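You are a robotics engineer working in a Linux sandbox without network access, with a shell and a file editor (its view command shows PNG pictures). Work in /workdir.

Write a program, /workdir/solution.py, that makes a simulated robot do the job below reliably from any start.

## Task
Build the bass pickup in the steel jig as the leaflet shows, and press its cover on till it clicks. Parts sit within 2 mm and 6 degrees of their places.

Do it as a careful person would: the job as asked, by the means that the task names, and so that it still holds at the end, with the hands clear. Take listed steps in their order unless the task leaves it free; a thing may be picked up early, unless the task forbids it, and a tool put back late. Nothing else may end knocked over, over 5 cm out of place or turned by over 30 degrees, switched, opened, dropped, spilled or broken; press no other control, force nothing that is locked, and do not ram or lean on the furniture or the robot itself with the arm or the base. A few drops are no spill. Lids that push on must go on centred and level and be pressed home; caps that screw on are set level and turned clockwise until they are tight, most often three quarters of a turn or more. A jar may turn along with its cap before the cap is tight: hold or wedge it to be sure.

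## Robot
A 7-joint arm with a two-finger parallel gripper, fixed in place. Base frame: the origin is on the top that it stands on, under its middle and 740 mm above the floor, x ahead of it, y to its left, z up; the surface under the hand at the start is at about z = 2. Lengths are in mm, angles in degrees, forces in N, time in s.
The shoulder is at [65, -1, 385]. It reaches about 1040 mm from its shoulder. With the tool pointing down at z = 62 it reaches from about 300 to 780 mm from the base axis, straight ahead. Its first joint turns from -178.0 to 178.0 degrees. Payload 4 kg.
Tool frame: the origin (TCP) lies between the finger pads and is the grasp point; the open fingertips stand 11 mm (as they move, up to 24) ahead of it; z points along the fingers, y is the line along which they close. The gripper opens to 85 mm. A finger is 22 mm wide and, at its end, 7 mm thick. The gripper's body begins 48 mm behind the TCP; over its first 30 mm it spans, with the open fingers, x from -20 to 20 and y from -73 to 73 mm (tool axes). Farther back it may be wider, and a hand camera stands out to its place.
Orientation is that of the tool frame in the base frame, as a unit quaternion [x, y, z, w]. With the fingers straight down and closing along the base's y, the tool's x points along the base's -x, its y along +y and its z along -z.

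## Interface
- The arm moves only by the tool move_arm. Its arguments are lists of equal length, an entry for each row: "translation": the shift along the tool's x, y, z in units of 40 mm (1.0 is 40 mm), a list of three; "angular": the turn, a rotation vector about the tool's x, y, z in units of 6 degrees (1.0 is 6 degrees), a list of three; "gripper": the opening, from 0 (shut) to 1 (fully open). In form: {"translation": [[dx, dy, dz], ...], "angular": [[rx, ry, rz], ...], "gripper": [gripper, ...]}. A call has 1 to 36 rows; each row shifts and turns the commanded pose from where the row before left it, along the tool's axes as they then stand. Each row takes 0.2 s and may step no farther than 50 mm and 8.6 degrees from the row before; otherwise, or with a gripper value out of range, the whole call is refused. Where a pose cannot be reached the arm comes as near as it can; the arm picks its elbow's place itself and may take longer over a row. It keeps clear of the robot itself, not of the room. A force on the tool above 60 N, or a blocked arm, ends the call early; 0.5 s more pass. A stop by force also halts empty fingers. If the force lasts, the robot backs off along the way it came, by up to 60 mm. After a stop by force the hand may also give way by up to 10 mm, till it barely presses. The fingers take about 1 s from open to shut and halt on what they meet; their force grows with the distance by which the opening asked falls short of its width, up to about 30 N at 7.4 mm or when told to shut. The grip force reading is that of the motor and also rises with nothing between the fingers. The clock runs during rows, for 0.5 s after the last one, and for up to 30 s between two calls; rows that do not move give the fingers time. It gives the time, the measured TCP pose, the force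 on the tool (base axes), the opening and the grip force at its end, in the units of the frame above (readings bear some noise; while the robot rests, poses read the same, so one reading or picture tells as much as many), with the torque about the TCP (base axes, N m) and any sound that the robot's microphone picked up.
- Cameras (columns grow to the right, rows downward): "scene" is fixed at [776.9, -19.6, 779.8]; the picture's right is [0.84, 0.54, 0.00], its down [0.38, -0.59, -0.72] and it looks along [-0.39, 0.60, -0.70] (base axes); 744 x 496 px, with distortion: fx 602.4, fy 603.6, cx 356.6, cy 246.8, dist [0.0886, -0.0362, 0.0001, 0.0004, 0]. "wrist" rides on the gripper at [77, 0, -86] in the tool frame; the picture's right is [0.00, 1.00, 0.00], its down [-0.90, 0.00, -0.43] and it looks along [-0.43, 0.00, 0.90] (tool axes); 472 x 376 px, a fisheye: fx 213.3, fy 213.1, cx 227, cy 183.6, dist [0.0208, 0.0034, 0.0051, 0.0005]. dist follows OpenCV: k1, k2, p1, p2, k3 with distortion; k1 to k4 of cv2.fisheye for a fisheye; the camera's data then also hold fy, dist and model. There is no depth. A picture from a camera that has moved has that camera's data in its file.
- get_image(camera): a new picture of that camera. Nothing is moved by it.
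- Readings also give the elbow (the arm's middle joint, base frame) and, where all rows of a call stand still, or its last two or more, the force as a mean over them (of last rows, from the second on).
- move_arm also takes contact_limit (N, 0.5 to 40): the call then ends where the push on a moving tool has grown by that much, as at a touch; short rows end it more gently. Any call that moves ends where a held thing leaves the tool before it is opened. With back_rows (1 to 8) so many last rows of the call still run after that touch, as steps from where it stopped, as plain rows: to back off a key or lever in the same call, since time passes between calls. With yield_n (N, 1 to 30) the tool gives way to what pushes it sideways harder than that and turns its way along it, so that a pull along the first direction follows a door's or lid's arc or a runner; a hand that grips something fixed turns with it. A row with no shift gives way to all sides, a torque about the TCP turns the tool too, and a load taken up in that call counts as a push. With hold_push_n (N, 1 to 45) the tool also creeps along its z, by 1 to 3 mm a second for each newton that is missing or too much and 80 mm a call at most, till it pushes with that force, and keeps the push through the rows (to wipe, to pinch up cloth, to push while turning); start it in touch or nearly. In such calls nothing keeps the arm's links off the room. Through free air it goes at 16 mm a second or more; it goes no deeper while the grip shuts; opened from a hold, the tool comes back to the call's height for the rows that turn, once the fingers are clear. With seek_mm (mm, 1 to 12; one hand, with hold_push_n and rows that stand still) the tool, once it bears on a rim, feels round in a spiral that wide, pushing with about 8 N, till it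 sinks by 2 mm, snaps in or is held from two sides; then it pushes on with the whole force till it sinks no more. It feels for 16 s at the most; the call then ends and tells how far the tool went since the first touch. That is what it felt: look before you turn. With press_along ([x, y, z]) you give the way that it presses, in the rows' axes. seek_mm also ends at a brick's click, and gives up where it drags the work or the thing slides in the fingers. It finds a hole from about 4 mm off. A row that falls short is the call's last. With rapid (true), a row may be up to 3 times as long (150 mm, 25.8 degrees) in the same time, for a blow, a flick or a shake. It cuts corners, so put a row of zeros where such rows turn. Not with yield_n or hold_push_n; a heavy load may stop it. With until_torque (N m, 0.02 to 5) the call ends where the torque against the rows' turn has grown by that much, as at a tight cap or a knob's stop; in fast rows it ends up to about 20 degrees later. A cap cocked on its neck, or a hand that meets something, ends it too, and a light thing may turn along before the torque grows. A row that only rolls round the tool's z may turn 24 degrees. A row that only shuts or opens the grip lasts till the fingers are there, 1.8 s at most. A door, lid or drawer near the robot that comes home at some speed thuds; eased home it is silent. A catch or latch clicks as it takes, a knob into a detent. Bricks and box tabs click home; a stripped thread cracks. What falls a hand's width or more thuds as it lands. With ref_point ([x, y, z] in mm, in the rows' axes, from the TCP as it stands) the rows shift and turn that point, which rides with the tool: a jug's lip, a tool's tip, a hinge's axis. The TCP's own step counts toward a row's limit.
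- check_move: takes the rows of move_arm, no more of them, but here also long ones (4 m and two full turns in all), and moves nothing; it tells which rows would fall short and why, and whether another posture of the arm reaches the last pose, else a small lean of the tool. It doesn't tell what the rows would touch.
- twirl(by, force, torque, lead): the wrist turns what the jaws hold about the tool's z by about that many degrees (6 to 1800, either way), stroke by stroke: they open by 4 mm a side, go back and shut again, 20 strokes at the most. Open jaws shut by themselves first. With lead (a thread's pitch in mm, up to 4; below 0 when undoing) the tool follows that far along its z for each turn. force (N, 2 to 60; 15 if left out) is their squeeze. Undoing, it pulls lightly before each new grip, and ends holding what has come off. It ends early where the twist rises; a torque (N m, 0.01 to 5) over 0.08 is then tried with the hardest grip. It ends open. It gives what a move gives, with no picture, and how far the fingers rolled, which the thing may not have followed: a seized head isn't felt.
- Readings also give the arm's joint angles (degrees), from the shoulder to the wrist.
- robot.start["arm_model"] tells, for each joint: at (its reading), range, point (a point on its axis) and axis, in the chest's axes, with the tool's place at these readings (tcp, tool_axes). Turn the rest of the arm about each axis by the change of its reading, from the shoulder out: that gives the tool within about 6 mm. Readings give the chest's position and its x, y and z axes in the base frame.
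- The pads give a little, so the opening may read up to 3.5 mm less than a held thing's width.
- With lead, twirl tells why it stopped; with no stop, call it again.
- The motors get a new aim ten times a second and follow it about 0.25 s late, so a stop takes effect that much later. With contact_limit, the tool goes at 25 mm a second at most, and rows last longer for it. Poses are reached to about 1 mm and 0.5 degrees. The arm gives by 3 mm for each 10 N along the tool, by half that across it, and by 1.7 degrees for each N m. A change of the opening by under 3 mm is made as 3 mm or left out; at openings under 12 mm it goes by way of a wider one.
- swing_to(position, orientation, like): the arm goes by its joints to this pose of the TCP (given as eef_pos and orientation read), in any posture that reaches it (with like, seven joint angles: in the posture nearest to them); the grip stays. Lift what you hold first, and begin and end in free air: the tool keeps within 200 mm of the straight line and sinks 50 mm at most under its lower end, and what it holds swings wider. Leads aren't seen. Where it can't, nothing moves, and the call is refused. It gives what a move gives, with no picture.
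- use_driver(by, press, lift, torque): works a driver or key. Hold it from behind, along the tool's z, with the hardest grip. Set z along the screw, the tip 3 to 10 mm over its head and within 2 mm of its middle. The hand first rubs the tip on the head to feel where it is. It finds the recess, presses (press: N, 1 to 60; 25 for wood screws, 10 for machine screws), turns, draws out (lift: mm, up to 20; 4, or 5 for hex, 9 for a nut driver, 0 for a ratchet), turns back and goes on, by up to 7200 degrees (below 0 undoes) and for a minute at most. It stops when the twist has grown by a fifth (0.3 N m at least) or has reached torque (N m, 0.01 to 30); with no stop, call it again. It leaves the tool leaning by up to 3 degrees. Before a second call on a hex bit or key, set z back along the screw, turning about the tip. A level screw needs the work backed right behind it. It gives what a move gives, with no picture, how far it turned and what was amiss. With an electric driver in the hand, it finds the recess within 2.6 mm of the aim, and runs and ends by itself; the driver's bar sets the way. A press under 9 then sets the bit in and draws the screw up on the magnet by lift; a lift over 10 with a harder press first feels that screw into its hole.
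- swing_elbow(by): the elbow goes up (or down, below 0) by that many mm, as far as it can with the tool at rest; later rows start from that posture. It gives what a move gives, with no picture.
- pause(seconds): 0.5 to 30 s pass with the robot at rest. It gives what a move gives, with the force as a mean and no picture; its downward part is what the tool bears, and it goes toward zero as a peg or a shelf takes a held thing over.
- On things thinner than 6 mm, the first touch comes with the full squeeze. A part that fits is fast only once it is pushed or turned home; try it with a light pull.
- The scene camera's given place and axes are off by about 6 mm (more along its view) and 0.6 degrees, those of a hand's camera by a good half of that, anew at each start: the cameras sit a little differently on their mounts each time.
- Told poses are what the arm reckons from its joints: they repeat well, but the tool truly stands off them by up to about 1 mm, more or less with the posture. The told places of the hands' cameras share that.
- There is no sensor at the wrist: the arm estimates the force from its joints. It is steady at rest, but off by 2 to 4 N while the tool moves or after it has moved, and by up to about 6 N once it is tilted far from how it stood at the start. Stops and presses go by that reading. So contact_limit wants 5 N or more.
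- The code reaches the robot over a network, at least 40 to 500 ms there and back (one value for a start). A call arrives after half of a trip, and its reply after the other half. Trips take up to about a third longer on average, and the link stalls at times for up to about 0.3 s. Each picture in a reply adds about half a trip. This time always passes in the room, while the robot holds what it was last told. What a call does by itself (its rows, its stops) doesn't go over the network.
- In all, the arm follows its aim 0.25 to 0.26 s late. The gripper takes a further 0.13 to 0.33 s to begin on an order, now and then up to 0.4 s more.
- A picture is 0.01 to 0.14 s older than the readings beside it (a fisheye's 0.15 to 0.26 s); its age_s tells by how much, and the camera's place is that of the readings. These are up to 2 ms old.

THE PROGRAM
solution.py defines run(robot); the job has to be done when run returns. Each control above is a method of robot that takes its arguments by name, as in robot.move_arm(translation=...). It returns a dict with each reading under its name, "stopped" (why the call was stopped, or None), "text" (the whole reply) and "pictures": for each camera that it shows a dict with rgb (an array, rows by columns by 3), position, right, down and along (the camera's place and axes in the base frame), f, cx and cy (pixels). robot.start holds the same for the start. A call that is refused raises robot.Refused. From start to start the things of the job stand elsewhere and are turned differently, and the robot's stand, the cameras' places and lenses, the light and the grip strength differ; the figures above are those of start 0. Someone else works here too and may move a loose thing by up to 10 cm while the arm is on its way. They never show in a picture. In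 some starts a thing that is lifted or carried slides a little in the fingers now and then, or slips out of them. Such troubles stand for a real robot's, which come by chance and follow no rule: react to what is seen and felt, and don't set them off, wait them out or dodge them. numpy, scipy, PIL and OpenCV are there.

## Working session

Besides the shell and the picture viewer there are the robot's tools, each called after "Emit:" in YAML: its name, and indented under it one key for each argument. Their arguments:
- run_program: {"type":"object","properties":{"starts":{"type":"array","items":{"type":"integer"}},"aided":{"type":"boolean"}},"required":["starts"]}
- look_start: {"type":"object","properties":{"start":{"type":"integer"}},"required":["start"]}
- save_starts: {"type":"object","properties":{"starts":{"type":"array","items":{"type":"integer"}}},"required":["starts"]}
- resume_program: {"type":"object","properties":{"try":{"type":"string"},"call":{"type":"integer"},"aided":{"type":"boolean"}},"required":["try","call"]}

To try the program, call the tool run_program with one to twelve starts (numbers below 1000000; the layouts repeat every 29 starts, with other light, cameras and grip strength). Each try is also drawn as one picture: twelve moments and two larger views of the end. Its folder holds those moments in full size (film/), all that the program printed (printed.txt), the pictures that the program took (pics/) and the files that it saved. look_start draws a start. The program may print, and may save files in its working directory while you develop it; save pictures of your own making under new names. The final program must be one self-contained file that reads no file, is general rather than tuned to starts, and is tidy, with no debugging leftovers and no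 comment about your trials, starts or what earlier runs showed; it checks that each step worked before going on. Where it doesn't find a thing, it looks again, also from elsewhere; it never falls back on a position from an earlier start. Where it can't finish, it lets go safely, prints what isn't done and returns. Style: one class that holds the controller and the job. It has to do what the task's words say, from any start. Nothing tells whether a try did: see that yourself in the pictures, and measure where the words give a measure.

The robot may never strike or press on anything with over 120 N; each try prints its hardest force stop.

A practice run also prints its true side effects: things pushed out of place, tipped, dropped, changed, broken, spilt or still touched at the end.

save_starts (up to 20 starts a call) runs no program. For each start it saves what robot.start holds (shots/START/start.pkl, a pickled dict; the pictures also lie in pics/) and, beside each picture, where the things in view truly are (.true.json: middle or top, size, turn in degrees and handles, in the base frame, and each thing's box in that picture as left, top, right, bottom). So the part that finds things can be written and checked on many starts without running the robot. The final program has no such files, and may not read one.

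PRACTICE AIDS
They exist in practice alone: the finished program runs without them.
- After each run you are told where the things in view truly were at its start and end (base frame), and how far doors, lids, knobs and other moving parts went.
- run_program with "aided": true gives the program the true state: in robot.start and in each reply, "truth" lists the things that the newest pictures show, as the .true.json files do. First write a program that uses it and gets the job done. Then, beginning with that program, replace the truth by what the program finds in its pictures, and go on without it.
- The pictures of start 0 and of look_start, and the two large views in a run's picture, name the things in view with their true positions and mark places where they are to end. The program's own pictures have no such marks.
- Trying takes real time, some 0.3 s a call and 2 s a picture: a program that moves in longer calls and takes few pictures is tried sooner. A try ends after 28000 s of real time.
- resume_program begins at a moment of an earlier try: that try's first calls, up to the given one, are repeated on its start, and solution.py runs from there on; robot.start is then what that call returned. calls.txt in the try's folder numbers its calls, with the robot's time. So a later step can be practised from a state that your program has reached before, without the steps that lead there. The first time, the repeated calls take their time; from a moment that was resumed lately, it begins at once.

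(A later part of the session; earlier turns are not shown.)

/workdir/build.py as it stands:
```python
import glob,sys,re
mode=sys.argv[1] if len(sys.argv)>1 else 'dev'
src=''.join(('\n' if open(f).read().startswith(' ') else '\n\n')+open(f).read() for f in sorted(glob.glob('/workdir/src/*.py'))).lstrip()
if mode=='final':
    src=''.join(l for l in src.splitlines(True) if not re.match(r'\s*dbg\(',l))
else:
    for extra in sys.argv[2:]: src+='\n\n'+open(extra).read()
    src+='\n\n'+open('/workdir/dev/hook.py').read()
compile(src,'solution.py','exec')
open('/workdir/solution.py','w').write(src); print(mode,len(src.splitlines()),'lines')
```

```bash
cd /workdir && cat src/k_job.py; cat dev/hook.py dev/x_slip.py dev/x_stop.py
```

```text
    # ------------------------------------------------------------ handling

    def pick(self, part, grasp):
        """Takes a loose part and lifts it."""
        for _ in range(3):
            self.travel(moved(grasp.tool, 45 * approach(grasp.tool)), grasp.opening)
            self.sight(part)
            planned, grasp = grasp.tool, self.plan_grasp(part, grasp.tool)
            if grasp is None:
                raise InterruptedError(f"there is no room to grasp the {part.kind}")
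            if apart(grasp.tool, planned) < 18:
                break
        else:
            raise InterruptedError(f"the {part.kind} could not be made out")
        dbg(' grasp', untwist(inverse(part.pose @ turn('x', 180)) @ grasp.tool), grasp.opening, round(grasp.cost))
        up = approach(grasp.tool)
        self.glide(moved(grasp.tool, (GRIPS[part.look][0] + 8) * up), 10, opening=grasp.opening)
        unloaded = self.reading["wrist_force"][2]
        self.glide(grasp.tool, 2.5, contact_limit=TOUCH)
        if (self.tool - grasp.tool)[:3, 3] @ up < 2 and -4.5 < self.grip(0) - grasp.width < 2.5:
            off, low = untwist(inverse(grasp.tool) @ self.tool), self.aim
            hold = shift(-off[0], 0, -off[2]) @ grasp.hold
            self.held = SimpleNamespace(kind=part.kind, look=part.look, hold=hold, width=grasp.width)
            self.rise(25)
            if not self.holding():
                self.missed.append(grasp.tool)
                raise InterruptedError(f"the {part.kind} slipped")
            if unloaded - self.reading["wrist_force"][2] < TOO_HEAVY:
                self.loose = [other for other in self.loose if other is not part]
                return
            self.glide(low, 3)
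        self.missed.append(grasp.tool)
        self.ghosts.append(part.pose[:3, 3])
        self.release(grasp.opening)
        raise InterruptedError(f"the fingers missed the {part.kind}")

    def holding(self):
        return self.reading["grip_width"] > self.held.width - 5

    def release(self, opening, height=40):
        self.grip(opening)
        self.held = None
        self.glide(self.within_reach(moved(self.aim, height * approach(self.aim))), 8)

    def park(self):
        """Sets the held part down where and how it can be taken better."""
        plan = self.plan_parking()
        if plan is None:
            raise InterruptedError(f"there is no room to set the {self.held.kind} down")
        tool, drop, look = plan
        dbg(' park', tool[:3, 3], lean_and_bearing(tool), drop)
        self.travel(moved(tool, (drop + 20) * UP))
        self.glide(moved(tool, (drop or -1) * UP), 1.5, contact_limit=TOUCH)
        held, pose = self.held, self.tool @ self.held.hold
        self.release(held.width + LET_GO)
        pose = turn("z", heading(pose[:, 0]))
        pose[:3, 3] = (tool @ held.hold)[:3, 3]
        pose[2, 3] = ground_height(self.board, pose[:3, 3]) + SHAPES[look].half[2]
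        self.loose.insert(0, SimpleNamespace(kind=held.kind, look=look, pose=pose, merit=1))

    def lower(self, seat, way):
        """Lowers the held part into a seat, trying around it where it catches. False if the fingers are in the way."""
        held, plan = self.held, STEPS[self.held.kind]

        def goal(height, aside=(0, 0)):
            return self.jig @ seat @ shift(*aside, height) @ way @ inverse(held.hold)

        self.travel(goal(plan.entry + 9))
        for aside in ((0, 0), (0, 0), (1, 0), (-1, 0), (0, 1), (0, -1)):
            for _ in range(3):
                view = self.look()
                self.measure_hold(view, 0.65)
                if not self.measure_jig([view]):
                    raise InterruptedError("the jig is not where it was")
                if apart(self.aim, goal(plan.entry + 9)) < 4:
                    break
                self.glide(goal(plan.entry + 9), 5)
            drop = self.placing_costs(goal(0)[None], held.width, self.heights(), np.inf)[0][0]
            if drop > plan.slide + 2:
                return False
            self.creep(goal(plan.entry + 3, aside), goal(drop - 1.6, aside))
            if held.kind != "pole":
                self.measure_hold(self.look(), 0.45)
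            if not self.holding():
                raise InterruptedError(f"the {held.kind} slipped")
            lying = inverse(self.jig @ seat) @ self.tool @ held.hold
            gap = carry(lying, grid((-1, 1), [0], [0]) * SHAPES[held.kind].half)[:, 2].max()
            dbg(' seat', held.kind, 'drop', round(drop, 1), 'gap', round(gap, 1), untwist(lying @ inverse(way)))
            if gap < max(drop, 2) + 2 and np.abs(lying[:2, 3]).max() < 2.2:
                return True
            self.glide(goal(plan.entry + 9), 5)
            if lying[2, 3] > plan.entry + 2.5:
                break
        self.park()
        raise InterruptedError(f"the {held.kind} would not go in")

    def pressing(self, kind, seat):
        """The opening and the easiest tool pose with which the fingertips stand squarely on a seated part."""
        opening, bearings = (PRESS_OPENING, (90, -90)) if kind == "cover" else (0, range(0, 360, 15))
        top = self.jig @ seat @ shift(z=SHAPES[kind].half[2])
        tools = top @ turn("z", np.array(bearings)) @ turn("x", 180) @ shift(z=-fingertip(opening))
        return tools[np.argmin(np.minimum(self.strain(tools), 500) + 0.1 * apart(tools, self.aim))], opening

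    def withdraw_to(self, tool, opening):
        """Draws the open fingers off what they have set down, and brings them over to a pose at a new opening."""
        clear = self.within_reach(moved(self.aim, 26 * approach(self.aim)))
        away, over = line(self.aim, clear, 8), line(clear, tool, 12, roll=self.reading["joint angles"][6])
        wait = [tool] * max(int(abs(opening - self.opening) / 15) + 1 - len(over), 0)
        self.move([*away, *over, *wait], [self.opening] * len(away) + [opening] * (len(over) + len(wait)))

    def feel_home(self, tool):
        """Pushes lightly with the shut fingers on a part's top, and tells how much higher it is than it should be."""
        self.creep(tool @ shift(z=-3.5), tool @ shift(z=6))
        height = -(inverse(tool) @ self.tool)[2, 3]
        error = height - np.median([-0.5, *self.touches])
        dbg(' felt', round(height, 1), round(error, 1))
        if abs(error) < FELT_HOME:
            self.touches.append(height)
        return error

    def press_cover(self, tool):
        """Presses on both ends of the cover till it clicks. False if it doesn't."""
        for force in (28, 34, 40):
            self.creep(tool @ shift(z=-4), tool @ shift(z=26), force)
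            self.glide(tool @ shift(z=-6), 5)
            if "snap" in self.sounds:
                return True
        return False

    def push_home(self, part):
        """Pushes a part home if it is seen in an empty seat. If it is then felt to be home it is built, else loose.

        A jig that juts out over the board's edge dips under the push, so a part may feel somewhat too low.
        """
        seat = min(self.empty_seats(part.kind), key=lambda seat: np.linalg.norm((self.jig @ seat - part.pose)[:3, 3]))
        ways = face_up(inverse(self.jig) @ part.pose) @ turn("z", np.arange(0, 360, 2 if part.kind == "pole" else 180))
        lying = ways[apart(ways, seat).argmin()]
        if part.look == part.kind and np.all(np.abs(untwist(inverse(seat) @ lying)) < (2.5, 2.5, 4, 5, 5, 4)):
            tool, opening = self.pressing(part.kind, seat)
            if apart(self.aim, tool @ shift(z=-18)) > 8:
                self.travel(tool @ shift(z=-18), opening)
            error = (0 if self.press_cover(tool) else 2) if part.kind == "cover" else self.feel_home(tool)
            if error < FELT_EMPTY and part.kind == "pole":
                return self.ghosts.append(part.pose[:3, 3])
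            if error < FELT_HOME:
                return self.built.append((part.kind, lying))
            part.pose = self.jig @ lying @ shift(z=error)
        print(f"A {part.kind} lies amiss and has to be taken up again.")
        self.loose.insert(0, part)

    def install(self, seat):
        """Lets go of the lowered part, makes sure where it lies and pushes it home."""
        kind, found, self.sounds = self.held.kind, [], ""
        self.grip(self.held.width + LET_GO)
        self.held = None
        tool, opening = self.pressing(kind, seat)
        self.withdraw_to(tool @ shift(z=-18), opening)
        if kind != "pole":
            view = self.look()
            self.measure_jig([view])
            pose, score = fit(alone(kind), self.jig @ seat, [view], (1, 1, 0.3, 0.2, 0.2, 1), FAR)
            dbg(' seated', round(score, 2), untwist(inverse(self.jig @ seat) @ pose))
            if score > LOOKS[kind].sure:
                found = [SimpleNamespace(kind=kind, look=kind, pose=pose, merit=score)]
        elif abs(self.feel_home(tool)) < FELT_HOME:
            return self.built.append((kind, seat))
        found = found or self.search_jig(kind)
        if not found:
            raise InterruptedError(f"the {kind} is not in its seat")
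        for part in reversed(found):
            self.push_home(part)

    def add_part(self, kind):
        """Brings one part of a kind a stage nearer to its seat."""
        if not self.held:
            parts = [part for part in self.loose if part.kind == kind]
            choice = next(((part, grasp) for part in parts if (grasp := self.plan_grasp(part))), None)
            if choice is None:
                raise InterruptedError(f"there is no room to grasp the {kind}" if parts else f"no {kind} was found")
            self.pick(*choice)
        if self.held.look == kind:
            cost, seat, way = self.plan_seating(kind, self.held.hold, self.held.width, self.heights())
            if np.isfinite(cost) and self.lower(seat, way):
                return self.install(seat)
        self.park()

    def due(self):
        """The kinds of part that are still to be fitted, in the leaflet's order."""
        return [kind for kind in STEPS if self.empty_seats(kind)]

    def take_stock(self):
        """Finds out from the start, or after a setback, what is in the hand and what lies where."""
        if self.board is None:
            self.seek_board()
        else:
            self.rise(30)
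        if self.held and not self.holding():
            self.held = None
        self.survey()
        kind = self.due()[0]
        plain = sum(part.kind == kind and part.merit > PLAIN for part in self.loose)
        if plain < len(self.empty_seats(kind)) and not self.held:
            for part in reversed(self.search_jig(kind)):
                self.push_home(part)

    def leave(self):
        """Sets down what is still held and takes the hand clear."""
        if self.held and self.holding():
            with contextlib.suppress(InterruptedError, self.robot.Refused):
                self.park()
        self.held = None
        with contextlib.suppress(InterruptedError, self.robot.Refused):
            self.rise(80)

    def build(self):
        setbacks, informed = 0, False
        for _ in range(MOST_ROUNDS):
            if not self.due() or setbacks > MOST_SETBACKS:
                break
            try:
                if informed:
                    dbg('STEP', self.due()[0], len(self.empty_seats(self.due()[0])), self.reading['clock'], self)
                    self.add_part(self.due()[0])
                else:
                    self.take_stock()
                    informed = True
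            except (InterruptedError, self.robot.Refused) as trouble:
                print(f"Setback: {trouble}.")
                dbg('SETBACK', trouble)
                setbacks, informed = setbacks + 1, False
        self.leave()
        missing = ", ".join(f"{len(self.empty_seats(kind))} x {kind}" for kind in self.due())
        print(f"Not fitted: {missing}." if missing else "The pickup is built and its cover has clicked.")


def run(robot):
    PickupBuilder(robot).build()
import pickle as _pickle, traceback as _tb, time as _time, glob as _glob
_calls=[0]
class _Tap:
    def __init__(s,robot):
        s._r=robot; s.Refused=robot.Refused; s.start=robot.start; s._f=open('tap.pkl','wb'); s._put('start',{},robot.start)
    def _put(s,name,kw,reply):
        if isinstance(reply,dict):
            reply=dict(reply)
            if reply.get('pictures'): reply['pictures']={k:{**p,'rgb':cv2.imencode('.png',p['rgb'])[1]} for k,p in reply['pictures'].items()}
        _pickle.dump((name,kw,reply),s._f); s._f.flush()
    def __getattr__(s,name):
        def call(**kw):
            _calls[0]+=1
            if _calls[0]>800: raise KeyError('DEV CAP on calls')
            try: reply=getattr(s._r,name)(**kw)
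            except s.Refused as e: s._put(name,kw,'REFUSED '+str(e)); raise
            s._put(name,kw,reply); return reply
        return call
_run=run
_log=None
def dbg(*a):
    if isinstance(a[-1],PickupBuilder):
        st={k:v for k,v in a[-1].__dict__.items() if k not in('robot','area')}
        st['reading']={k:v for k,v in st['reading'].items() if k!='pictures'}; st['suspects']=st['suspects'].astype(np.float16)
        _pickle.dump(st,open('state_%d.pkl'%_calls[0],'wb')); a=a[:-1]
    print('%d'%_calls[0],*a,file=_log,flush=True)
def restored(robot,name,call):
    job=PickupBuilder(robot); job.__dict__.update(_pickle.load(open(_glob.glob(f'/workdir/runs/{name}*/state_{call}.pkl')[0],'rb')))
    job.area=chart(job.board,380,320,2); job.suspects=job.suspects.astype(np.float32); _calls[0]=call
    return job
def run(robot):
    global _log
    _log=open('dbg.txt','w'); np.set_printoptions(precision=2,suppress=True,linewidth=200)
    try: _run(_Tap(robot))
    except Exception: _tb.print_exc(limit=-3)
_move=PickupBuilder.move
_rng=[]
def _slip(self,poses,opening=None,**options):
    if not _rng: _rng.append(np.random.default_rng(int(abs(self.robot.start['eef_pos'][0])*1000+self.robot.start['pictures']['scene']['f']*100)+_SEED)); _rng.append({})
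    rng=_rng[0]
    if self.held and opening is None and self.jig is not None and self.holding() and _rng[1].get(self.held.kind,0)<_MOST and not options and len(poses)>2:
        near=[i for i,p in enumerate(poses) if np.linalg.norm((p-self.jig)[:2,3])<_NEAR]
        if near and rng.random()<_P.get(self.held.kind,0):
            _rng[1][self.held.kind]=_rng[1].get(self.held.kind,0)+1; k=near[int(rng.random()**_EARLY*len(near))]; w=self.held.width
            rows=list(poses[:k+1])+list(poses[k+1:k+2]); self.held,held=None,self.held
            _move(self,rows,[0]*k+[w+5]*(len(rows)-k)); _move(self,[self.aim],w+6); _move(self,[moved(self.aim,15*UP),moved(self.aim,35*UP)],w+6)
            _move(self,[self.aim],0); self.held=held
            dbg('INJECTED',held.kind,(inverse(self.jig)@poses[k]@held.hold)[:3,3])
            raise InterruptedError('injected slip')
    return _move(self,poses,opening,**options)
PickupBuilder.move=_slip
MOST_SETBACKS=16
_add=PickupBuilder.add_part
def _stop(self,kind):
    if kind==_STOP: self.leave(); raise SystemError('dev stop')
    return _add(self,kind)
PickupBuilder.add_part=_stop
```

```bash
cd /workdir && cp -r src tmp/src_v4 && python build.py dev && cat dev/log.sh && cat dev/lib.py | head -80 && cat dev/tfind.py
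```

```text
dev 1454 lines
#!/bin/bash
# log.sh run from [lines]
grep -v "  move" /workdir/runs/$1*/dbg.txt | grep -vE " jig [0-9]| hold |elbow| STEP |seated" | awk -v a=${2:-0} '$1>=a' | sed -E 's/np.float64//g; s/array//g; s/ +/ /g; s/([0-9]\.[0-9]{2})[0-9]+/\1/g' | cut -c1-${W:-260} | head -${3:-70}
import sys,glob,pickle,os
ROOT='/workdir/'; DBG=[]
def load(upto='z'):
    src='\n\n'.join(open(f).read() for f in sorted(glob.glob(ROOT+'src/*.py')) if os.path.basename(f)[0]<=upto)
    open(ROOT+'tmp/_all.py','w').write(src)
    g={'dbg':lambda *a: DBG.append(a)}; exec(compile(src,ROOT+'tmp/_all.py','exec'),g); return g
globals().update({k:v for k,v in load().items() if not k.startswith('__')})
NAMES={'pickup jig':'jig','bar magnet':'magnet','base plate':'plate','wound coil':'coil','pole piece':'pole','bass pickup cover':'cover','blue job board':'board'}
def true_pose(t):
    k=NAMES[t['name']]; dz={'jig':-7,'plate':-4.5,'board':-4}.get(k,0)
    return shift(*t['centre'])@turn('z',t['yaw'])@shift(0,0,dz)
def crop(view,pts_cam,box,z=6,col=(0,0,255)):
    x0,y0,x1,y1=box
    im=cv2.resize(np.ascontiguousarray(view.lens['rgb'][y0:y1,x0:x1,::-1]),None,fx=z,fy=z,interpolation=cv2.INTER_CUBIC)
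    for p in project(view.lens,pts_cam): cv2.circle(im,(int((p[0]-x0+.5)*z),int((p[1]-y0+.5)*z)),1,col,-1)
    return im
def tile(ims,n):
    h=max(i.shape[0] for i in ims); w=max(i.shape[1] for i in ims)
    ims=[np.pad(i,((0,h-i.shape[0]),(0,w-i.shape[1]),(0,0))) for i in ims]
    while len(ims)%n: ims.append(ims[0]*0)
    return np.vstack([np.hstack(ims[i:i+n]) for i in range(0,len(ims),n)])
import json
def layout(s):
    things=[]
    for f in sorted(glob.glob(ROOT+f'shots/{s%29}/**/*.true.json',recursive=True)):
        for t in json.load(open(f))['things']:
            t={k:v for k,v in t.items() if k in('name','centre','size','yaw','tilt')}
            if t not in things: things.append(t)
    return things
def true_board(things):
    m=[t for t in things if t['name']=='bar magnet'][0]
    return shift(*m['centre'][:2],6)@turn('z',m['yaw'])@shift(165,-70)
def tap(path):
    out=[]
    with open(path,'rb') as f:
        while True:
            try: n,kw,r=pickle.load(f)
            except EOFError: return out
            if isinstance(r,dict) and r.get('pictures'):
                for p in r['pictures'].values(): p['rgb']=cv2.imdecode(p['rgb'],1)
            out.append((n,kw,r))
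def tap_views(path):
    vs=[]
    for i,(n,kw,r) in enumerate(tap(path)):
        if not isinstance(r,dict): continue
        if 'eef_pos' in r: last=r
        if n=='get_image' and 'wrist' in r['pictures']: vs.append(make_view(r['pictures']['wrist'],last)); vs[-1].call=i; vs[-1].truth=r.get('truth')
    return vs
def surveys(only=None):
    for d in sorted(glob.glob(ROOT+'runs/*_start*')):
        run_,s=d.split('/')[-1].split('_start'); s=int(s)
        if only and s not in only: continue
        if run_=='008': vs=[make_view(l[1],l[2]) for l in pickle.load(open(d+'/shots.pkl','rb'))[0][:6]]
        elif run_>='009' and os.path.exists(d+'/tap.pkl'): vs=tap_views(d+'/tap.pkl')[:6]
        else: continue
        if len(vs)<6: continue
        c=d+'/mount.npy'
        if not os.path.exists(c): np.save(c,calibrate(vs))
        m=np.load(c)
        for v in vs: v.mount=m
        yield s,vs
class Fake:
    def __init__(s,start): s.start=start
def offline(s,vs):
    c=ROOT+f'tmp/job{s}.pkl'
    st=pickle.load(open(ROOT+f'shots/{s%29}/start.pkl','rb')); j=PickupBuilder(Fake(st))
    if os.path.exists(c): j.__dict__.update(pickle.load(open(c,'rb'))); return j
    it=iter(vs); j.look=lambda: next(it); j.travel=lambda *a: True; j.inspect_jig=lambda: None; j.mount=vs[0].mount
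    j.board=find_board(st['pictures'].values()); j.survey(); del j.look,j.travel,j.inspect_jig
    pickle.dump({k:v for k,v in j.__dict__.items() if k in('board','area','suspects','jig','loose','mount')},open(c,'wb'))
    return j
_V={}
def run_dir(name): return glob.glob(ROOT+f'runs/{name}*')[0]
def run_views(name):
    if name not in _V: _V[name]={v.call:v for v in tap_views(run_dir(name)+'/tap.pkl')}
    return _V[name]
def state(name,call):
    """the builder as it stood at the newest STEP at or before the call (or the first)"""
    d=run_dir(name); cs=sorted(int(f.split('_')[-1][:-4]) for f in glob.glob(d+'/state_*.pkl')); c=max([k for k in cs if k<=call] or cs[:1])
    s=int(d.split('start')[-1]); j=PickupBuilder(Fake(pickle.load(open(ROOT+f'shots/{s%29}/start.pkl','rb'))))
from lib import *
import time
np.set_printoptions(precision=1,suppress=True,linewidth=200)
stats={}; done=set()
for s,vs in surveys(list(map(int,sys.argv[1:]))):
    if s in done: continue
    done.add(s); t0=time.time(); L=layout(s); B0=true_board(L); DBG.clear()
    for v in vs: v.colours=colours(v); v.held=[]
    st=pickle.load(open(ROOT+f'shots/{s%29}/start.pkl','rb')); b=find_board(list(st['pictures'].values()))
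    b,sc=fit(alone('board'),b,vs,np.array([15,15,2,.01,.01,3]),(16,12,8,5,3,2))
    area=chart(b,380,320,2); off=b[:3,3]-B0[:3,3]
    parts=find_parts(vs,b,area,dict(jig=1,plate=1,cover=1,magnet=1,coil=2,pole=8))
    out=''
    for p in parts:
        T=min((t for t in L if NAMES.get(t['name'])==p.kind),key=lambda t:np.linalg.norm(t['centre']-p.pose[:3,3]))
        e=(p.pose@shift(z={'jig':7,'plate':4.5}.get(p.kind,0)))[:3,3]-T['centre']-off; tl=tilt(p.pose) if p.look!='lying pole' else 90; et=tl-min(T['tilt'],180-T['tilt'])
        bad=np.linalg.norm(e)>3.5 or abs(et)>7
        if bad: out+=' BAD %s %s %.0f/%d m%.2f s%.2f|'%(p.look,e,tl,T['tilt'],p.merit,p.score)
        else: stats.setdefault(p.look,[]).append([*e,et,p.merit*10,p.score*10])
    if out or len(parts)<14: print(s,len(parts),out,round(time.time()-t0),flush=True)
for k,v in stats.items(): v=np.array(v); print(k,len(v),'mean',v.mean(0),'sd',v.std(0),'min merit',v[:,4].min().round(1))
```

Emit:
run_program:
  starts: [119,120,121,122,124,125,126,128]
  aided: true

```text
start 119: the program ran to its end; ended at 845 s after 446 calls; force stops 0; side effects: none; picture: runs/022_start119/film.png
truly, at the start (base frame, mm): pickup jig middle [445.0, 430.0, 23.0], turned 90.0 degrees; bar magnet middle [345.0, 265.0, 21.0], turned 90.0 degrees; base plate middle [352.0, 494.0, 22.0], turned -99.0 degrees; wound coil middle [547.0, 395.0, 14.0], turned -47.0 degrees; wound coil middle [437.0, 572.0, 17.0], turned 48.0 degrees; pole piece middle [281.0, 186.0, 12.0], turned -87.0 degrees; pole piece middle [337.0, 204.0, 20.0], turned -170.0 degrees; pole piece middle [420.0, 207.0, 20.0], turned 91.0 degrees; pole piece middle [379.0, 260.0, 20.0], turned -96.0 degrees; pole piece middle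 [550.0, 302.0, 12.0], turned 137.0 degrees; pole piece middle [307.0, 581.0, 20.0], turned 51.0 degrees; pole piece middle [391.0, 317.0, 20.0], turned 167.0 degrees; pole piece middle [277.0, 405.0, 12.0], turned 27.0 degrees; bass pickup cover middle [537.0, 618.0, 17.0], turned 149.0 degrees; leaflet middle [-9.0, 457.0, 133.0], turned 94.0 degrees
truly, at the end (base frame, mm): pickup jig middle [445.0, 430.0, 23.0], turned 90.0 degrees; base plate middle [446.0, 431.0, 34.0], turned -90.0 degrees; wound coil middle [456.0, 431.0, 37.0], turned 89.0 degrees; wound coil middle [435.0, 431.0, 37.0], turned 89.0 degrees; pole piece middle [435.0, 403.0, 38.0], turned -121.0 degrees; pole piece middle [456.0, 402.0, 38.0], turned -178.0 degrees; pole piece middle [435.0, 460.0, 38.0], turned 115.0 degrees; pole piece middle [435.0, 441.0, 38.0], turned -11.0 degrees; pole piece middle [457.0, 421.0, 38.0], turned -167.0 degrees; pole piece middle [457.0, 440.0, 38.0], turned 71.0 degrees; pole piece middle [457.0, 460.0, 38.0], turned -147.0 degrees; pole piece middle [435.0, 421.0, 38.0], turned -21.0 degrees; bass pickup cover middle [538.0, 618.0, 17.0], turned 149.0 degrees; blue job board middle [415.0, 430.0, 10.0], turned 90.0 degrees; maple caddy middle [415.0, 808.0, 13.0], turned 90.0 degrees; leaflet middle [-9.0, 457.0, 133.0], turned 94.0 degrees
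Setback: there is no room to grasp the cover.
Setback: there is no room to grasp the cover.
Setback: there is no room to grasp the cover.
Setback: there is no room to grasp the cover.
Setback: there is no room to grasp the cover.
Setback: there is no room to grasp the cover.
Setback: there is no room to grasp the cover.
Setback: there is no room to grasp the cover.
Setback: there is no room to grasp the cover.
Setback: there is no room to grasp the cover.
Setback: there is no room to grasp the cover.
Setback: there is no room to grasp the cover.
Setback: there is no room to grasp the cover.
Not fitted: 1 x cover.

start 120: the program ran to its end; ended at 448 s after 246 calls; force stops 0; side effects: none; picture: runs/022_start120/film.png
truly, at the start (base frame, mm): pickup jig middle [529.0, 472.0, 23.0], turned -24.0 degrees; bar magnet middle [345.0, 265.0, 21.0], turned 90.0 degrees; base plate middle [362.0, 470.0, 23.0], turned 176.0 degrees; wound coil middle [526.0, 635.0, 17.0], turned 14.0 degrees; wound coil middle [410.0, 659.0, 17.0], turned -168.0 degrees; pole piece middle [284.0, 182.0, 12.0], turned 5.0 degrees; pole piece middle [499.0, 357.0, 20.0], turned 167.0 degrees; pole piece middle [543.0, 215.0, 12.0], turned -71.0 degrees; pole piece middle [447.0, 378.0, 20.0], turned 135.0 degrees; pole piece middle [403.0, 296.0, 20.0], turned -101.0 degrees; pole piece middle [531.0, 350.0, 20.0], turned -135.0 degrees; pole piece middle [434.0, 286.0, 20.0], turned 105.0 degrees; pole piece middle [315.0, 565.0, 20.0], turned 122.0 degrees; bass pickup cover middle [296.0, 623.0, 18.0], turned -163.0 degrees; leaflet middle [-14.0, 521.0, 133.0], turned 72.0 degrees; blue job board middle [415.0, 430.0, 10.0], turned 90.0 degrees
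truly, at the end (base frame, mm): pickup jig middle [530.0, 472.0, 23.0], turned -24.0 degrees; base plate middle [529.0, 473.0, 34.0], turned 157.0 degrees; pole piece middle [543.0, 479.0, 38.0], turned -100.0 degrees; pole piece middle [551.0, 452.0, 38.0], turned -175.0 degrees; pole piece middle [508.0, 494.0, 38.0], turned -142.0 degrees; pole piece middle [516.0, 467.0, 38.0], turned 149.0 degrees; pole piece middle [560.0, 471.0, 38.0], turned -101.0 degrees; pole piece middle [499.0, 474.0, 38.0], turned -109.0 degrees; pole piece middle [525.0, 486.0, 38.0], turned 52.0 degrees; pole piece middle [534.0, 459.0, 38.0], turned 94.0 degrees; bass pickup cover middle [529.0, 473.0, 38.0], turned 157.0 degrees; blue job board middle [415.0, 430.0, 10.0], turned 90.0 degrees; fret oil bottle middle [549.0, 130.0, 43.0], turned 90.0 degrees; polish bottle middle [480.0, 130.0, 52.0], turned 90.0 degrees; maple caddy middle [415.0, 808.0, 13.0], turned 90.0 degrees; wax jar middle [549.0, 55.0, 25.0], turned 90.0 degrees
The pickup is built and its cover has clicked.

start 121: the program ran to its end; ended at 456 s after 228 calls; force stops 0; side effects: none; picture: runs/022_start121/film.png
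truly, at the start (base frame, mm): pickup jig middle [463.0, 473.0, 23.0], turned 127.0 degrees; bar magnet middle [295.0, 315.0, 21.0], turned 90.0 degrees; base plate middle [232.0, 485.0, 14.0], turned 176.0 degrees; wound coil middle [504.0, 654.0, 14.0], turned 143.0 degrees; wound coil middle [357.0, 669.0, 17.0], turned -32.0 degrees; pole piece middle [232.0, 265.0, 12.0], turned -153.0 degrees; pole piece middle [326.0, 530.0, 20.0], turned 107.0 degrees; pole piece middle [502.0, 337.0, 12.0], turned 90.0 degrees; pole piece middle [233.0, 340.0, 12.0], turned -3.0 degrees; pole piece middle [281.0, 402.0, 20.0], turned 21.0 degrees; pole piece middle [348.0, 567.0, 20.0], turned 64.0 degrees; pole piece middle [353.0, 421.0, 20.0], turned 175.0 degrees; pole piece middle [456.0, 602.0, 20.0], turned 115.0 degrees; bass pickup cover middle [246.0, 673.0, 18.0], turned 136.0 degrees; polish bottle middle [430.0, 180.0, 52.0], turned 90.0 degrees; fret oil bottle middle [499.0, 180.0, 43.0], turned 90.0 degrees
truly, at the end (base frame, mm): pickup jig middle [463.0, 473.0, 23.0], turned 127.0 degrees; base plate middle [464.0, 473.0, 34.0], turned -53.0 degrees; pole piece middle [490.0, 457.0, 38.0], turned -144.0 degrees; pole piece middle [450.0, 475.0, 38.0], turned 89.0 degrees; pole piece middle [461.0, 459.0, 38.0], turned 112.0 degrees; pole piece middle [473.0, 444.0, 38.0], turned -19.0 degrees; pole piece middle [467.0, 488.0, 38.0], turned 80.0 degrees; pole piece middle [456.0, 503.0, 38.0], turned 148.0 degrees; pole piece middle [479.0, 472.0, 38.0], turned -116.0 degrees; pole piece middle [439.0, 490.0, 38.0], turned 174.0 degrees; bass pickup cover middle [464.0, 473.0, 38.0], turned 126.0 degrees; blue job board middle [365.0, 480.0, 10.0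], turned 90.0 degrees; polish bottle middle [430.0, 180.0, 52.0], turned 90.0 degrees; fret oil bottle middle [499.0, 180.0, 43.0], turned 90.0 degrees; pick tin middle [422.0, 105.0, 30.0], turned 90.0 degrees; wax jar middle [499.0, 105.0, 25.0], turned 90.0 degrees
The pickup is built and its cover has clicked.

start 122: the program ran to its end; ended at 523 s after 290 calls; force stops 0; side effects: none; picture: runs/022_start122/film.png
truly, at the start (base frame, mm): pickup jig middle [395.0, 480.0, 23.0], turned 90.0 degrees; bar magnet middle [295.0, 315.0, 21.0], turned 90.0 degrees; base plate middle [421.0, 274.0, 22.0], turned -89.0 degrees; wound coil middle [476.0, 592.0, 17.0], turned -166.0 degrees; wound coil middle [406.0, 667.0, 17.0], turned -142.0 degrees; pole piece middle [386.0, 353.0, 20.0], turned 2.0 degrees; pole piece middle [226.0, 396.0, 12.0], turned -146.0 degrees; pole piece middle [255.0, 257.0, 20.0], turned -163.0 degrees; pole piece middle [461.0, 466.0, 20.0], turned 112.0 degrees; pole piece middle [227.0, 482.0, 12.0], turned 106.0 degrees; pole piece middle [361.0, 361.0, 20.0], turned -143.0 degrees; pole piece middle [503.0, 439.0, 12.0], turned 119.0 degrees; pole piece middle [297.0, 382.0, 20.0], turned 4.0 degrees; bass pickup cover middle [279.0, 639.0, 18.0], turned -177.0 degrees; leaflet middle [-103.0, 575.0, 133.0], turned 78.0 degrees
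truly, at the end (base frame, mm): pickup jig middle [395.0, 480.0, 23.0], turned 90.0 degrees; base plate middle [395.0, 481.0, 34.0], turned -90.0 degrees; pole piece middle [406.0, 452.0, 38.0], turned -4.0 degrees; pole piece middle [385.0, 451.0, 38.0], turned -125.0 degrees; pole piece middle [384.0, 508.0, 38.0], turned -163.0 degrees; pole piece middle [385.0, 470.0, 38.0], turned 160.0 degrees; pole piece middle [385.0, 489.0, 38.0], turned 121.0 degrees; pole piece middle [406.0, 470.0, 38.0], turned -104.0 degrees; pole piece middle [406.0, 490.0, 38.0], turned 135.0 degrees; pole piece middle [406.0, 509.0, 38.0], turned -27.0 degrees; bass pickup cover middle [395.0, 481.0, 38.0], turned -90.0 degrees; blue job board middle [365.0, 480.0, 10.0], turned 90.0 degrees; polish bottle middle [430.0, 180.0, 52.0], turned 90.0 degrees; fret oil bottle middle [499.0, 180.0, 43.0], turned 90.0 degrees; pick tin middle [422.0, 105.0, 30.0], turned 90.0 degrees; orange duster middle [280.0, 118.0, 22.0], its own corners [[231.0, 86.0, 1.0], [205.0, 158.0, 3.0], [325.0, 88.0, 31.0], [345.0, 45.0, 1.0]], 20% lying open
Setback: the coil is not where it was.
A coil lies amiss and has to be taken up again.
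Setback: there is no room to grasp the coil.
A coil lies amiss and has to be taken up again.
The pickup is built and its cover has clicked.

start 124: the program ran to its end; ended at 448 s after 257 calls; force stops 0; side effects: none; picture: runs/022_start124/film.png
truly, at the start (base frame, mm): pickup jig middle [445.0, 480.0, 23.0], turned 90.0 degrees; bar magnet middle [345.0, 315.0, 21.0], turned 90.0 degrees; base plate middle [312.0, 464.0, 21.0], turned 2.0 degrees; wound coil middle [548.0, 560.0, 14.0], turned 6.0 degrees; wound coil middle [529.0, 703.0, 17.0], turned -147.0 degrees; pole piece middle [421.0, 379.0, 20.0], turned -66.0 degrees; pole piece middle [380.0, 372.0, 20.0], turned -111.0 degrees; pole piece middle [286.0, 377.0, 12.0], turned -27.0 degrees; pole piece middle [545.0, 420.0, 7.0], turned -90.0 degrees; pole piece middle [424.0, 341.0, 20.0], turned -94.0 degrees; pole piece middle [310.0, 587.0, 20.0], turned 71.0 degrees; pole piece middle [459.0, 233.0, 7.0], turned 0.0 degrees; pole piece middle [474.0, 326.0, 20.0], turned -73.0 degrees; bass pickup cover middle [340.0, 669.0, 18.0], turned 25.0 degrees; polish bottle middle [480.0, 180.0, 52.0], turned 90.0 degrees; fret oil bottle middle [549.0, 180.0, 43.0], turned 90.0 degrees
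truly, at the end (base frame, mm): pickup jig middle [445.0, 480.0, 23.0], turned 90.0 degrees; base plate middle [445.0, 481.0, 34.0], turned 90.0 degrees; pole piece middle [456.0, 490.0, 38.0], turned -57.0 degrees; pole piece middle [434.0, 491.0, 38.0], turned -74.0 degrees; pole piece middle [456.0, 509.0, 38.0], turned -91.0 degrees; pole piece middle [456.0, 453.0, 38.0], turned -132.0 degrees; pole piece middle [456.0, 471.0, 38.0], turned -99.0 degrees; pole piece middle [434.0, 510.0, 38.0], turned 79.0 degrees; pole piece middle [434.0, 453.0, 38.0], turned -176.0 degrees; pole piece middle [434.0, 472.0, 38.0], turned -23.0 degrees; bass pickup cover middle [445.0, 481.0, 38.0], turned 90.0 degrees; blue job board middle [415.0, 480.0, 10.0], turned 90.0 degrees; polish bottle middle [480.0, 180.0, 52.0], turned 90.0 degrees; fret oil bottle middle [549.0, 180.0, 43.0], turned 90.0 degrees; pick tin middle [472.0, 105.0, 30.0], turned 90.0 degrees; orange duster middle [330.0, 118.0, 22.0], its own corners [[281.0, 86.0, 1.0], [255.0, 158.0, 3.0], [375.0, 88.0, 31.0], [395.0, 45.0, 1.0]], 20% lying open
The pickup is built and its cover has clicked.

start 125: the program ran to its end; ended at 428 s after 247 calls; force stops 0; side effects: none; picture: runs/022_start125/film.png
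truly, at the start (base frame, mm): pickup jig middle [345.0, 480.0, 23.0], turned 90.0 degrees; bar magnet middle [245.0, 315.0, 21.0], turned 90.0 degrees; base plate middle [206.0, 507.0, 22.0], turned 48.0 degrees; wound coil middle [429.0, 700.0, 17.0], turned -66.0 degrees; wound coil middle [449.0, 597.0, 14.0], turned 56.0 degrees; pole piece middle [327.0, 358.0, 20.0], turned -123.0 degrees; pole piece middle [385.0, 230.0, 12.0], turned 160.0 degrees; pole piece middle [394.0, 375.0, 20.0], turned -169.0 degrees; pole piece middle [330.0, 580.0, 20.0], turned -76.0 degrees; pole piece middle [306.0, 312.0, 20.0], turned 173.0 degrees; pole piece middle [207.0, 377.0, 20.0], turned 137.0 degrees; pole piece middle [216.0, 232.0, 12.0], turned 103.0 degrees; pole piece middle [245.0, 629.0, 20.0], turned 80.0 degrees; bass pickup cover middle [182.0, 670.0, 16.0], turned -121.0 degrees; blue job board middle [315.0, 480.0, 10.0], turned 90.0 degrees; polish bottle middle [380.0, 180.0, 52.0], turned 90.0 degrees
truly, at the end (base frame, mm): pickup jig middle [345.0, 480.0, 23.0], turned 90.0 degrees; base plate middle [345.0, 481.0, 34.0], turned 90.0 degrees; pole piece middle [356.0, 490.0, 38.0], turned -74.0 degrees; pole piece middle [356.0, 509.0, 38.0], turned 170.0 degrees; pole piece middle [335.0, 490.0, 38.0], turned -161.0 degrees; pole piece middle [335.0, 452.0, 38.0], turned -120.0 degrees; pole piece middle [335.0, 509.0, 38.0], turned -91.0 degrees; pole piece middle [335.0, 471.0, 38.0], turned 106.0 degrees; pole piece middle [356.0, 452.0, 38.0], turned 95.0 degrees; pole piece middle [356.0, 471.0, 38.0], turned 96.0 degrees; bass pickup cover middle [345.0, 481.0, 38.0], turned -90.0 degrees; blue job board middle [315.0, 480.0, 10.0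], turned 90.0 degrees; polish bottle middle [380.0, 180.0, 52.0], turned 90.0 degrees; fret oil bottle middle [449.0, 180.0, 43.0], turned 90.0 degrees; pick tin middle [372.0, 105.0, 30.0], turned 90.0 degrees; leaflet middle [-54.0, 520.0, 133.0], turned 91.0 degrees
The pickup is built and its cover has clicked.

start 126: the program ran to its end; ended at 505 s after 249 calls; force stops 0; side effects: none; picture: runs/022_start126/film.png
truly, at the start (base frame, mm): pickup jig middle [445.0, 480.0, 23.0], turned 90.0 degrees; bar magnet middle [345.0, 315.0, 21.0], turned 90.0 degrees; base plate middle [288.0, 527.0, 19.0], turned 158.0 degrees; wound coil middle [522.0, 650.0, 17.0], turned -57.0 degrees; wound coil middle [302.0, 690.0, 17.0], turned -114.0 degrees; pole piece middle [554.0, 356.0, 12.0], turned -97.0 degrees; pole piece middle [546.0, 499.0, 7.0], turned -91.0 degrees; pole piece middle [447.0, 324.0, 20.0], turned -24.0 degrees; pole piece middle [520.0, 432.0, 20.0], turned -145.0 degrees; pole piece middle [543.0, 303.0, 12.0], turned -8.0 degrees; pole piece middle [317.0, 390.0, 20.0], turned 163.0 degrees; pole piece middle [378.0, 553.0, 20.0], turned -104.0 degrees; pole piece middle [407.0, 265.0, 20.0], turned -158.0 degrees; bass pickup cover middle [438.0, 663.0, 18.0], turned -106.0 degrees; leaflet middle [-40.0, 584.0, 133.0], turned 80.0 degrees
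truly, at the end (base frame, mm): pickup jig middle [446.0, 480.0, 23.0], turned 90.0 degrees; base plate middle [446.0, 481.0, 34.0], turned 90.0 degrees; pole piece middle [435.0, 472.0, 38.0], turned -91.0 degrees; pole piece middle [435.0, 510.0, 38.0], turned -64.0 degrees; pole piece middle [457.0, 510.0, 38.0], turned 22.0 degrees; pole piece middle [435.0, 452.0, 38.0], turned -178.0 degrees; pole piece middle [457.0, 490.0, 38.0], turned 44.0 degrees; pole piece middle [457.0, 452.0, 38.0], turned 156.0 degrees; pole piece middle [457.0, 471.0, 38.0], turned -75.0 degrees; pole piece middle [435.0, 491.0, 38.0], turned -174.0 degrees; bass pickup cover middle [446.0, 481.0, 38.0], turned -90.0 degrees; blue job board middle [415.0, 480.0, 10.0], turned 90.0 degrees; polish bottle middle [480.0, 180.0, 52.0], turned 90.0 degrees; fret oil bottle middle [549.0, 180.0, 43.0], turned 90.0 degrees; pick tin middle [472.0, 105.0, 30.0], turned 90.0 degrees; orange duster middle [330.0, 118.0, 22.0], its own corners [[281.0, 86.0, 1.0], [255.0, 158.0, 3.0], [375.0, 88.0, 31.0], [395.0, 45.0, 1.0]], 20% lying open
The pickup is built and its cover has clicked.

start 128: the program ran to its end; ended at 439 s after 231 calls; force stops 0; side effects: none; picture: runs/022_start128/film.png
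truly, at the start (base frame, mm): pickup jig middle [421.0, 519.0, 23.0], turned 90.0 degrees; bar magnet middle [345.0, 365.0, 21.0], turned 90.0 degrees; base plate middle [292.0, 523.0, 18.0], turned -29.0 degrees; wound coil middle [311.0, 618.0, 17.0], turned -2.0 degrees; wound coil middle [490.0, 674.0, 17.0], turned -169.0 degrees; pole piece middle [525.0, 599.0, 20.0], turned -171.0 degrees; pole piece middle [504.0, 271.0, 12.0], turned -92.0 degrees; pole piece middle [559.0, 284.0, 12.0], turned -123.0 degrees; pole piece middle [554.0, 541.0, 12.0], turned 170.0 degrees; pole piece middle [447.0, 288.0, 12.0], turned -110.0 degrees; pole piece middle [283.0, 408.0, 12.0], turned 41.0 degrees; pole piece middle [397.0, 385.0, 20.0], turned 25.0 degrees; pole piece middle [527.0, 479.0, 20.0], turned -141.0 degrees; bass pickup cover middle [288.0, 718.0, 17.0], turned 37.0 degrees; orange duster middle [330.0, 168.0, 22.0], its own corners [[281.0, 136.0, 1.0], [255.0, 208.0, 3.0], [375.0, 138.0, 31.0], [395.0, 95.0, 1.0]], 20% lying open; blue job board middle [415.0, 530.0, 10.0], turned 90.0 degrees
truly, at the end (base frame, mm): pickup jig middle [422.0, 519.0, 23.0], turned 91.0 degrees; base plate middle [422.0, 520.0, 34.0], turned -89.0 degrees; pole piece middle [411.0, 511.0, 38.0], turned -140.0 degrees; pole piece middle [411.0, 549.0, 38.0], turned -42.0 degrees; pole piece middle [432.0, 549.0, 38.0], turned -88.0 degrees; pole piece middle [433.0, 511.0, 38.0], turned -140.0 degrees; pole piece middle [411.0, 530.0, 38.0], turned -131.0 degrees; pole piece middle [411.0, 492.0, 38.0], turned 17.0 degrees; pole piece middle [432.0, 530.0, 38.0], turned 79.0 degrees; pole piece middle [433.0, 492.0, 38.0], turned -148.0 degrees; bass pickup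 cover middle [422.0, 520.0, 38.0], turned 90.0 degrees; blue job board middle [415.0, 530.0, 10.0], turned 90.0 degrees; polish bottle middle [480.0, 230.0, 52.0], turned 90.0 degrees; fret oil bottle middle [549.0, 230.0, 43.0], turned 90.0 degrees; orange duster middle [330.0, 168.0, 22.0], its own corners [[281.0, 136.0, 1.0], [255.0, 208.0, 3.0], [375.0, 138.0, 31.0], [395.0, 95.0, 1.0]], 20% lying open; pick tin middle [472.0, 155.0, 30.0], turned 90.0 degrees
The pickup is built and its cover has clicked.
```

```bash
cd /workdir && W=330 dev/log.sh 022_start119 200 12; W=200 dev/log.sh 022_start122 0 40; sed -n 80,100p dev/lib.py; cat dev/tplan.py; cat dev/tg.py
```

```text
202 sighted pole 0.63 [-0.14 0.4 -0.05 0.88 -0.34 -0. ]
202 grasp [ -1.38 0.37 -27.64 14.38 -1.89 164.42] 22.5 17
210 seat pole drop 7.6 gap 12.8 [ 0.16 0.23 12.78 0.17 -0.01 -0.08]
214 seat pole drop 7.6 gap 5.9 [-0.12 -0.02 5.9 0.11 -0.11 -0.07]
217 felt -0.2 0.4
217 SETBACK there is no room to grasp the cover
236 survey cover 537,618,18 t8 0.72;
236 SETBACK there is no room to grasp the cover
255 survey cover 537,618,17 t8 0.70;
255 SETBACK there is no room to grasp the cover
274 survey cover 536,618,18 t8 0.72;
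274 SETBACK there is no room to grasp the cover
24 inspected 0.75 [395.05 480.44 16.46] 0.36
27 sighted magnet 0.89 [-0.23 0.24 0.78 0.26 0.24 0.34]
27 grasp [ 1.26 0. -22.71 -0. -10. -0. ] 45.0 12
40 seat magnet drop 0.0 gap 0.5 [ 0.72 -0.04 -1.52 -0.95 -3.01 0.02]
45 felt -0.2 0.3
48 sighted plate 0.87 [-0.54 0.29 -0.25 -0.16 0.08 0.01]
48 grasp [-27.62 0. -16.02 -0. -5. -0. ] 58.0 29
58 seat plate drop 0.0 gap 0.1 [-0.17 -0.18 -0.28 0.02 -0.4 -0.28]
63 felt -0.5 -0.2
66 sighted coil 0.2 [ 7.24 5.5 -0.46 -19.94 -10.68 -1.16]
66 SETBACK the coil is not where it was
85 survey cover 278,639,17 t0 0.77; coil 476,593,16 t0 0.72; pole 503,441,12 t2 0.63; pole 226,396,11 t3 0.59; pole 254,258,19 t2 0.58; pole 297,383,19 t3 0.56; pole 226,482,11 t1 0.56; pole 461,467,2
94 on jig coil [-140. 4. -13.] t55 s0.61 m0.33; coil [ 0. -14. 7.] t24 s0.46 m0.27; coil [-0. 11. 7.] t2 s0.44 m0.26; coil [-134. -3. -13.] t55 s0.66 m0.26; coil [-1. 12. 22.] t0 s0.28 m0.23;
97 sighted coil 0.78 [-0.07 0.97 0.22 0.11 0.46 -0.06]
97 grasp [ 1.39 0. -21.44 15.69 0. -179.32] 33.8 7
107 seat coil drop 0.0 gap 1.4 [-0.81 -0.11 0.91 0.11 -0.63 0.08]
112 felt -0.1 0.4
112 SETBACK there is no room to grasp the coil
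131 survey cover 279,639,18 t0 0.76; pole 255,257,19 t3 0.65; pole 297,382,19 t2 0.63; pole 226,482,10 t1 0.60; pole 503,441,12 t2 0.60; pole 461,467,20 t1 0.60; pole 361,361,19 t2 0.58; pole 225,396,
140 on jig coil [ -0. -10. 20.] t0 s0.77 m0.46; coil [-0. 10. 7.] t4 s0.51 m0.30; coil [-0. 12. 22.] t0 s0.29 m0.23; coil [-129. -7. -10.] t55 s0.61 m0.22; coil [-119. 8. 3.] t53 s0.48 m0.19;
143 sighted coil 0.75 [ 0.22 0.5 0.04 -0.41 -0.22 -0.1 ]
143 grasp [ 0. 0. -24.89 -0. 0. -180. ] 33.8 11
153 seat coil drop 6.0 gap 6.5 [-0.24 -0.54 6.12 -0.23 0.54 0.13]
158 felt -0.8 -0.4
161 sighted pole 0.62 [ 0.29 0.16 0. -0.15 0.74 -0. ]
161 grasp [ -0.37 1.38 -27.64 9.16 -7.03 104.7 ] 22.5 15
169 seat pole drop 4.0 gap 3.0 [ 0.28 0.06 3.05 0.01 -0.07 0. ]
172 felt -0.4 0.1
175 sighted pole 0.63 [-0.13 0.02 -0.01 0.87 -0.28 -0. ]
175 grasp [ -0. 0. -26.1 0. -0. 75. ] 22.5 8
183 seat pole drop 4.2 gap 3.4 [-0.3 0. 3.44 0.11 -0. -0.12]
186 felt -0.5 -0.0
189 sighted pole 0.52 [-0.42 0.79 -0.01 0.19 0.59 0. ]
189 grasp [ -0. 0. -26.1 -0. -0. 45. ] 22.5 8
197 seat pole drop 4.7 gap 4.1 [ 0.34 -0.14 4.06 0.14 0.28 -0.12]
200 felt -0.5 0.0
203 sighted pole 0.48 [-0.14 0.46 -0.04 0.33 -1.57 0. ]
203 grasp [ -0. -0. -26.1 0. -0. 105. ] 22.5 14
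211 seat pole drop 9.2 gap 7.8 [-0.02 0.14 7.76 -0.03 -0.22 -0.03]
214 felt -0.3 0.2
    s=int(d.split('start')[-1]); j=PickupBuilder(Fake(pickle.load(open(ROOT+f'shots/{s%29}/start.pkl','rb'))))
    j.__dict__.update(pickle.load(open(d+f'/state_{c}.pkl','rb'))); j.area=chart(j.board,380,320,2); j.suspects=j.suspects.astype(np.float32)
    for v in run_views(name).values(): v.mount=j.mount
    return j
def survey_views(name,call):
    V=run_views(name); vs=[V[c] for c in sorted(V) if c<=call][-6:]
    for v in vs: v.colours=colours(v)
    return vs
from tg import *
SEQ=['magnet','plate','coil','pole','cover']; done=set()
for s,vs in surveys(list(map(int,sys.argv[1:]))):
    if s%29 in done: continue
    done.add(s%29)
    j=offline(s,vs); print(s)
    for kind in SEQ:
        for p in [p for p in j.loose if p.kind==kind]:
            g=j.plan_grasp(p)
            if g is None or g.cost>30: print('    ',p.pose[:3,3],round(tilt(p.pose)),show(j,p,g))
            j.built.append((kind,j.empty_seats(kind)[0])); j.loose=[q for q in j.loose if q is not p]
from lib import *
np.set_printoptions(precision=0,suppress=True,linewidth=200)
def show(j,p,g):
    if g is None: return 'NONE'
    base,half,_=min(grip_frames(p),key=lambda f: abs(2*f[1][1]-g.width)+1-abs(f[0][:3,1]@g.tool[:3,1]))
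    t=inverse(base)@g.tool
    b=bite(g.tool[None],base,half)
    seat=j.plan_seating(p.kind,g.hold,g.width,j.heights(p))[0] if p.look in STEPS else -1
    return '%s c%.0f seat%.0f lean%.0f/%.0f roll%.0f along%.0f bite%.1f/%.1f w%.0f/%.0f'%(p.look,g.cost,seat,np.degrees(np.arccos(-g.tool[2,2])),np.degrees(np.arcsin(t[2,0])),np.degrees(np.arcsin(t[2,1])),t[0,3]+20*t[0,2],b[0][0],b[1][0],g.width,g.opening)
if __name__=='__main__':
    j=state(sys.argv[1],int(sys.argv[2]))
    for p in j.loose:
        if p.kind==sys.argv[3]: print(p.pose[:3,3],round(tilt(p.pose)),show(j,p,j.plan_grasp(p)))
```

Emit:
look_start:
  start: 119

```text
clock: 0.0
eef_pos: [127.7, 441.5, 354.1]
orientation: [0.0, 1.0, 0.0, 0.0]
wrist_force: [0.0, 0.0, 0.0]
moment: [0.0, 0.0, 0.0]
grip_width: 85.3
grasp_force: 0.0
joint angles: [76.7, 21.7, -6.3, 89.5, 2.5, 69.0, 96.6]
elbow: [100.8, 149.0, 775.9]
chest position: [0.1, -0.1, 384.8]
chest axes: [[1.0, -0.0002, 0.0], [0.0002, 1.0, 0.0], [0.0, 0.0, 1.0]]
pictures: runs/023_start119/pics/000_scene.png, runs/023_start119/pics/000_wrist.png
```

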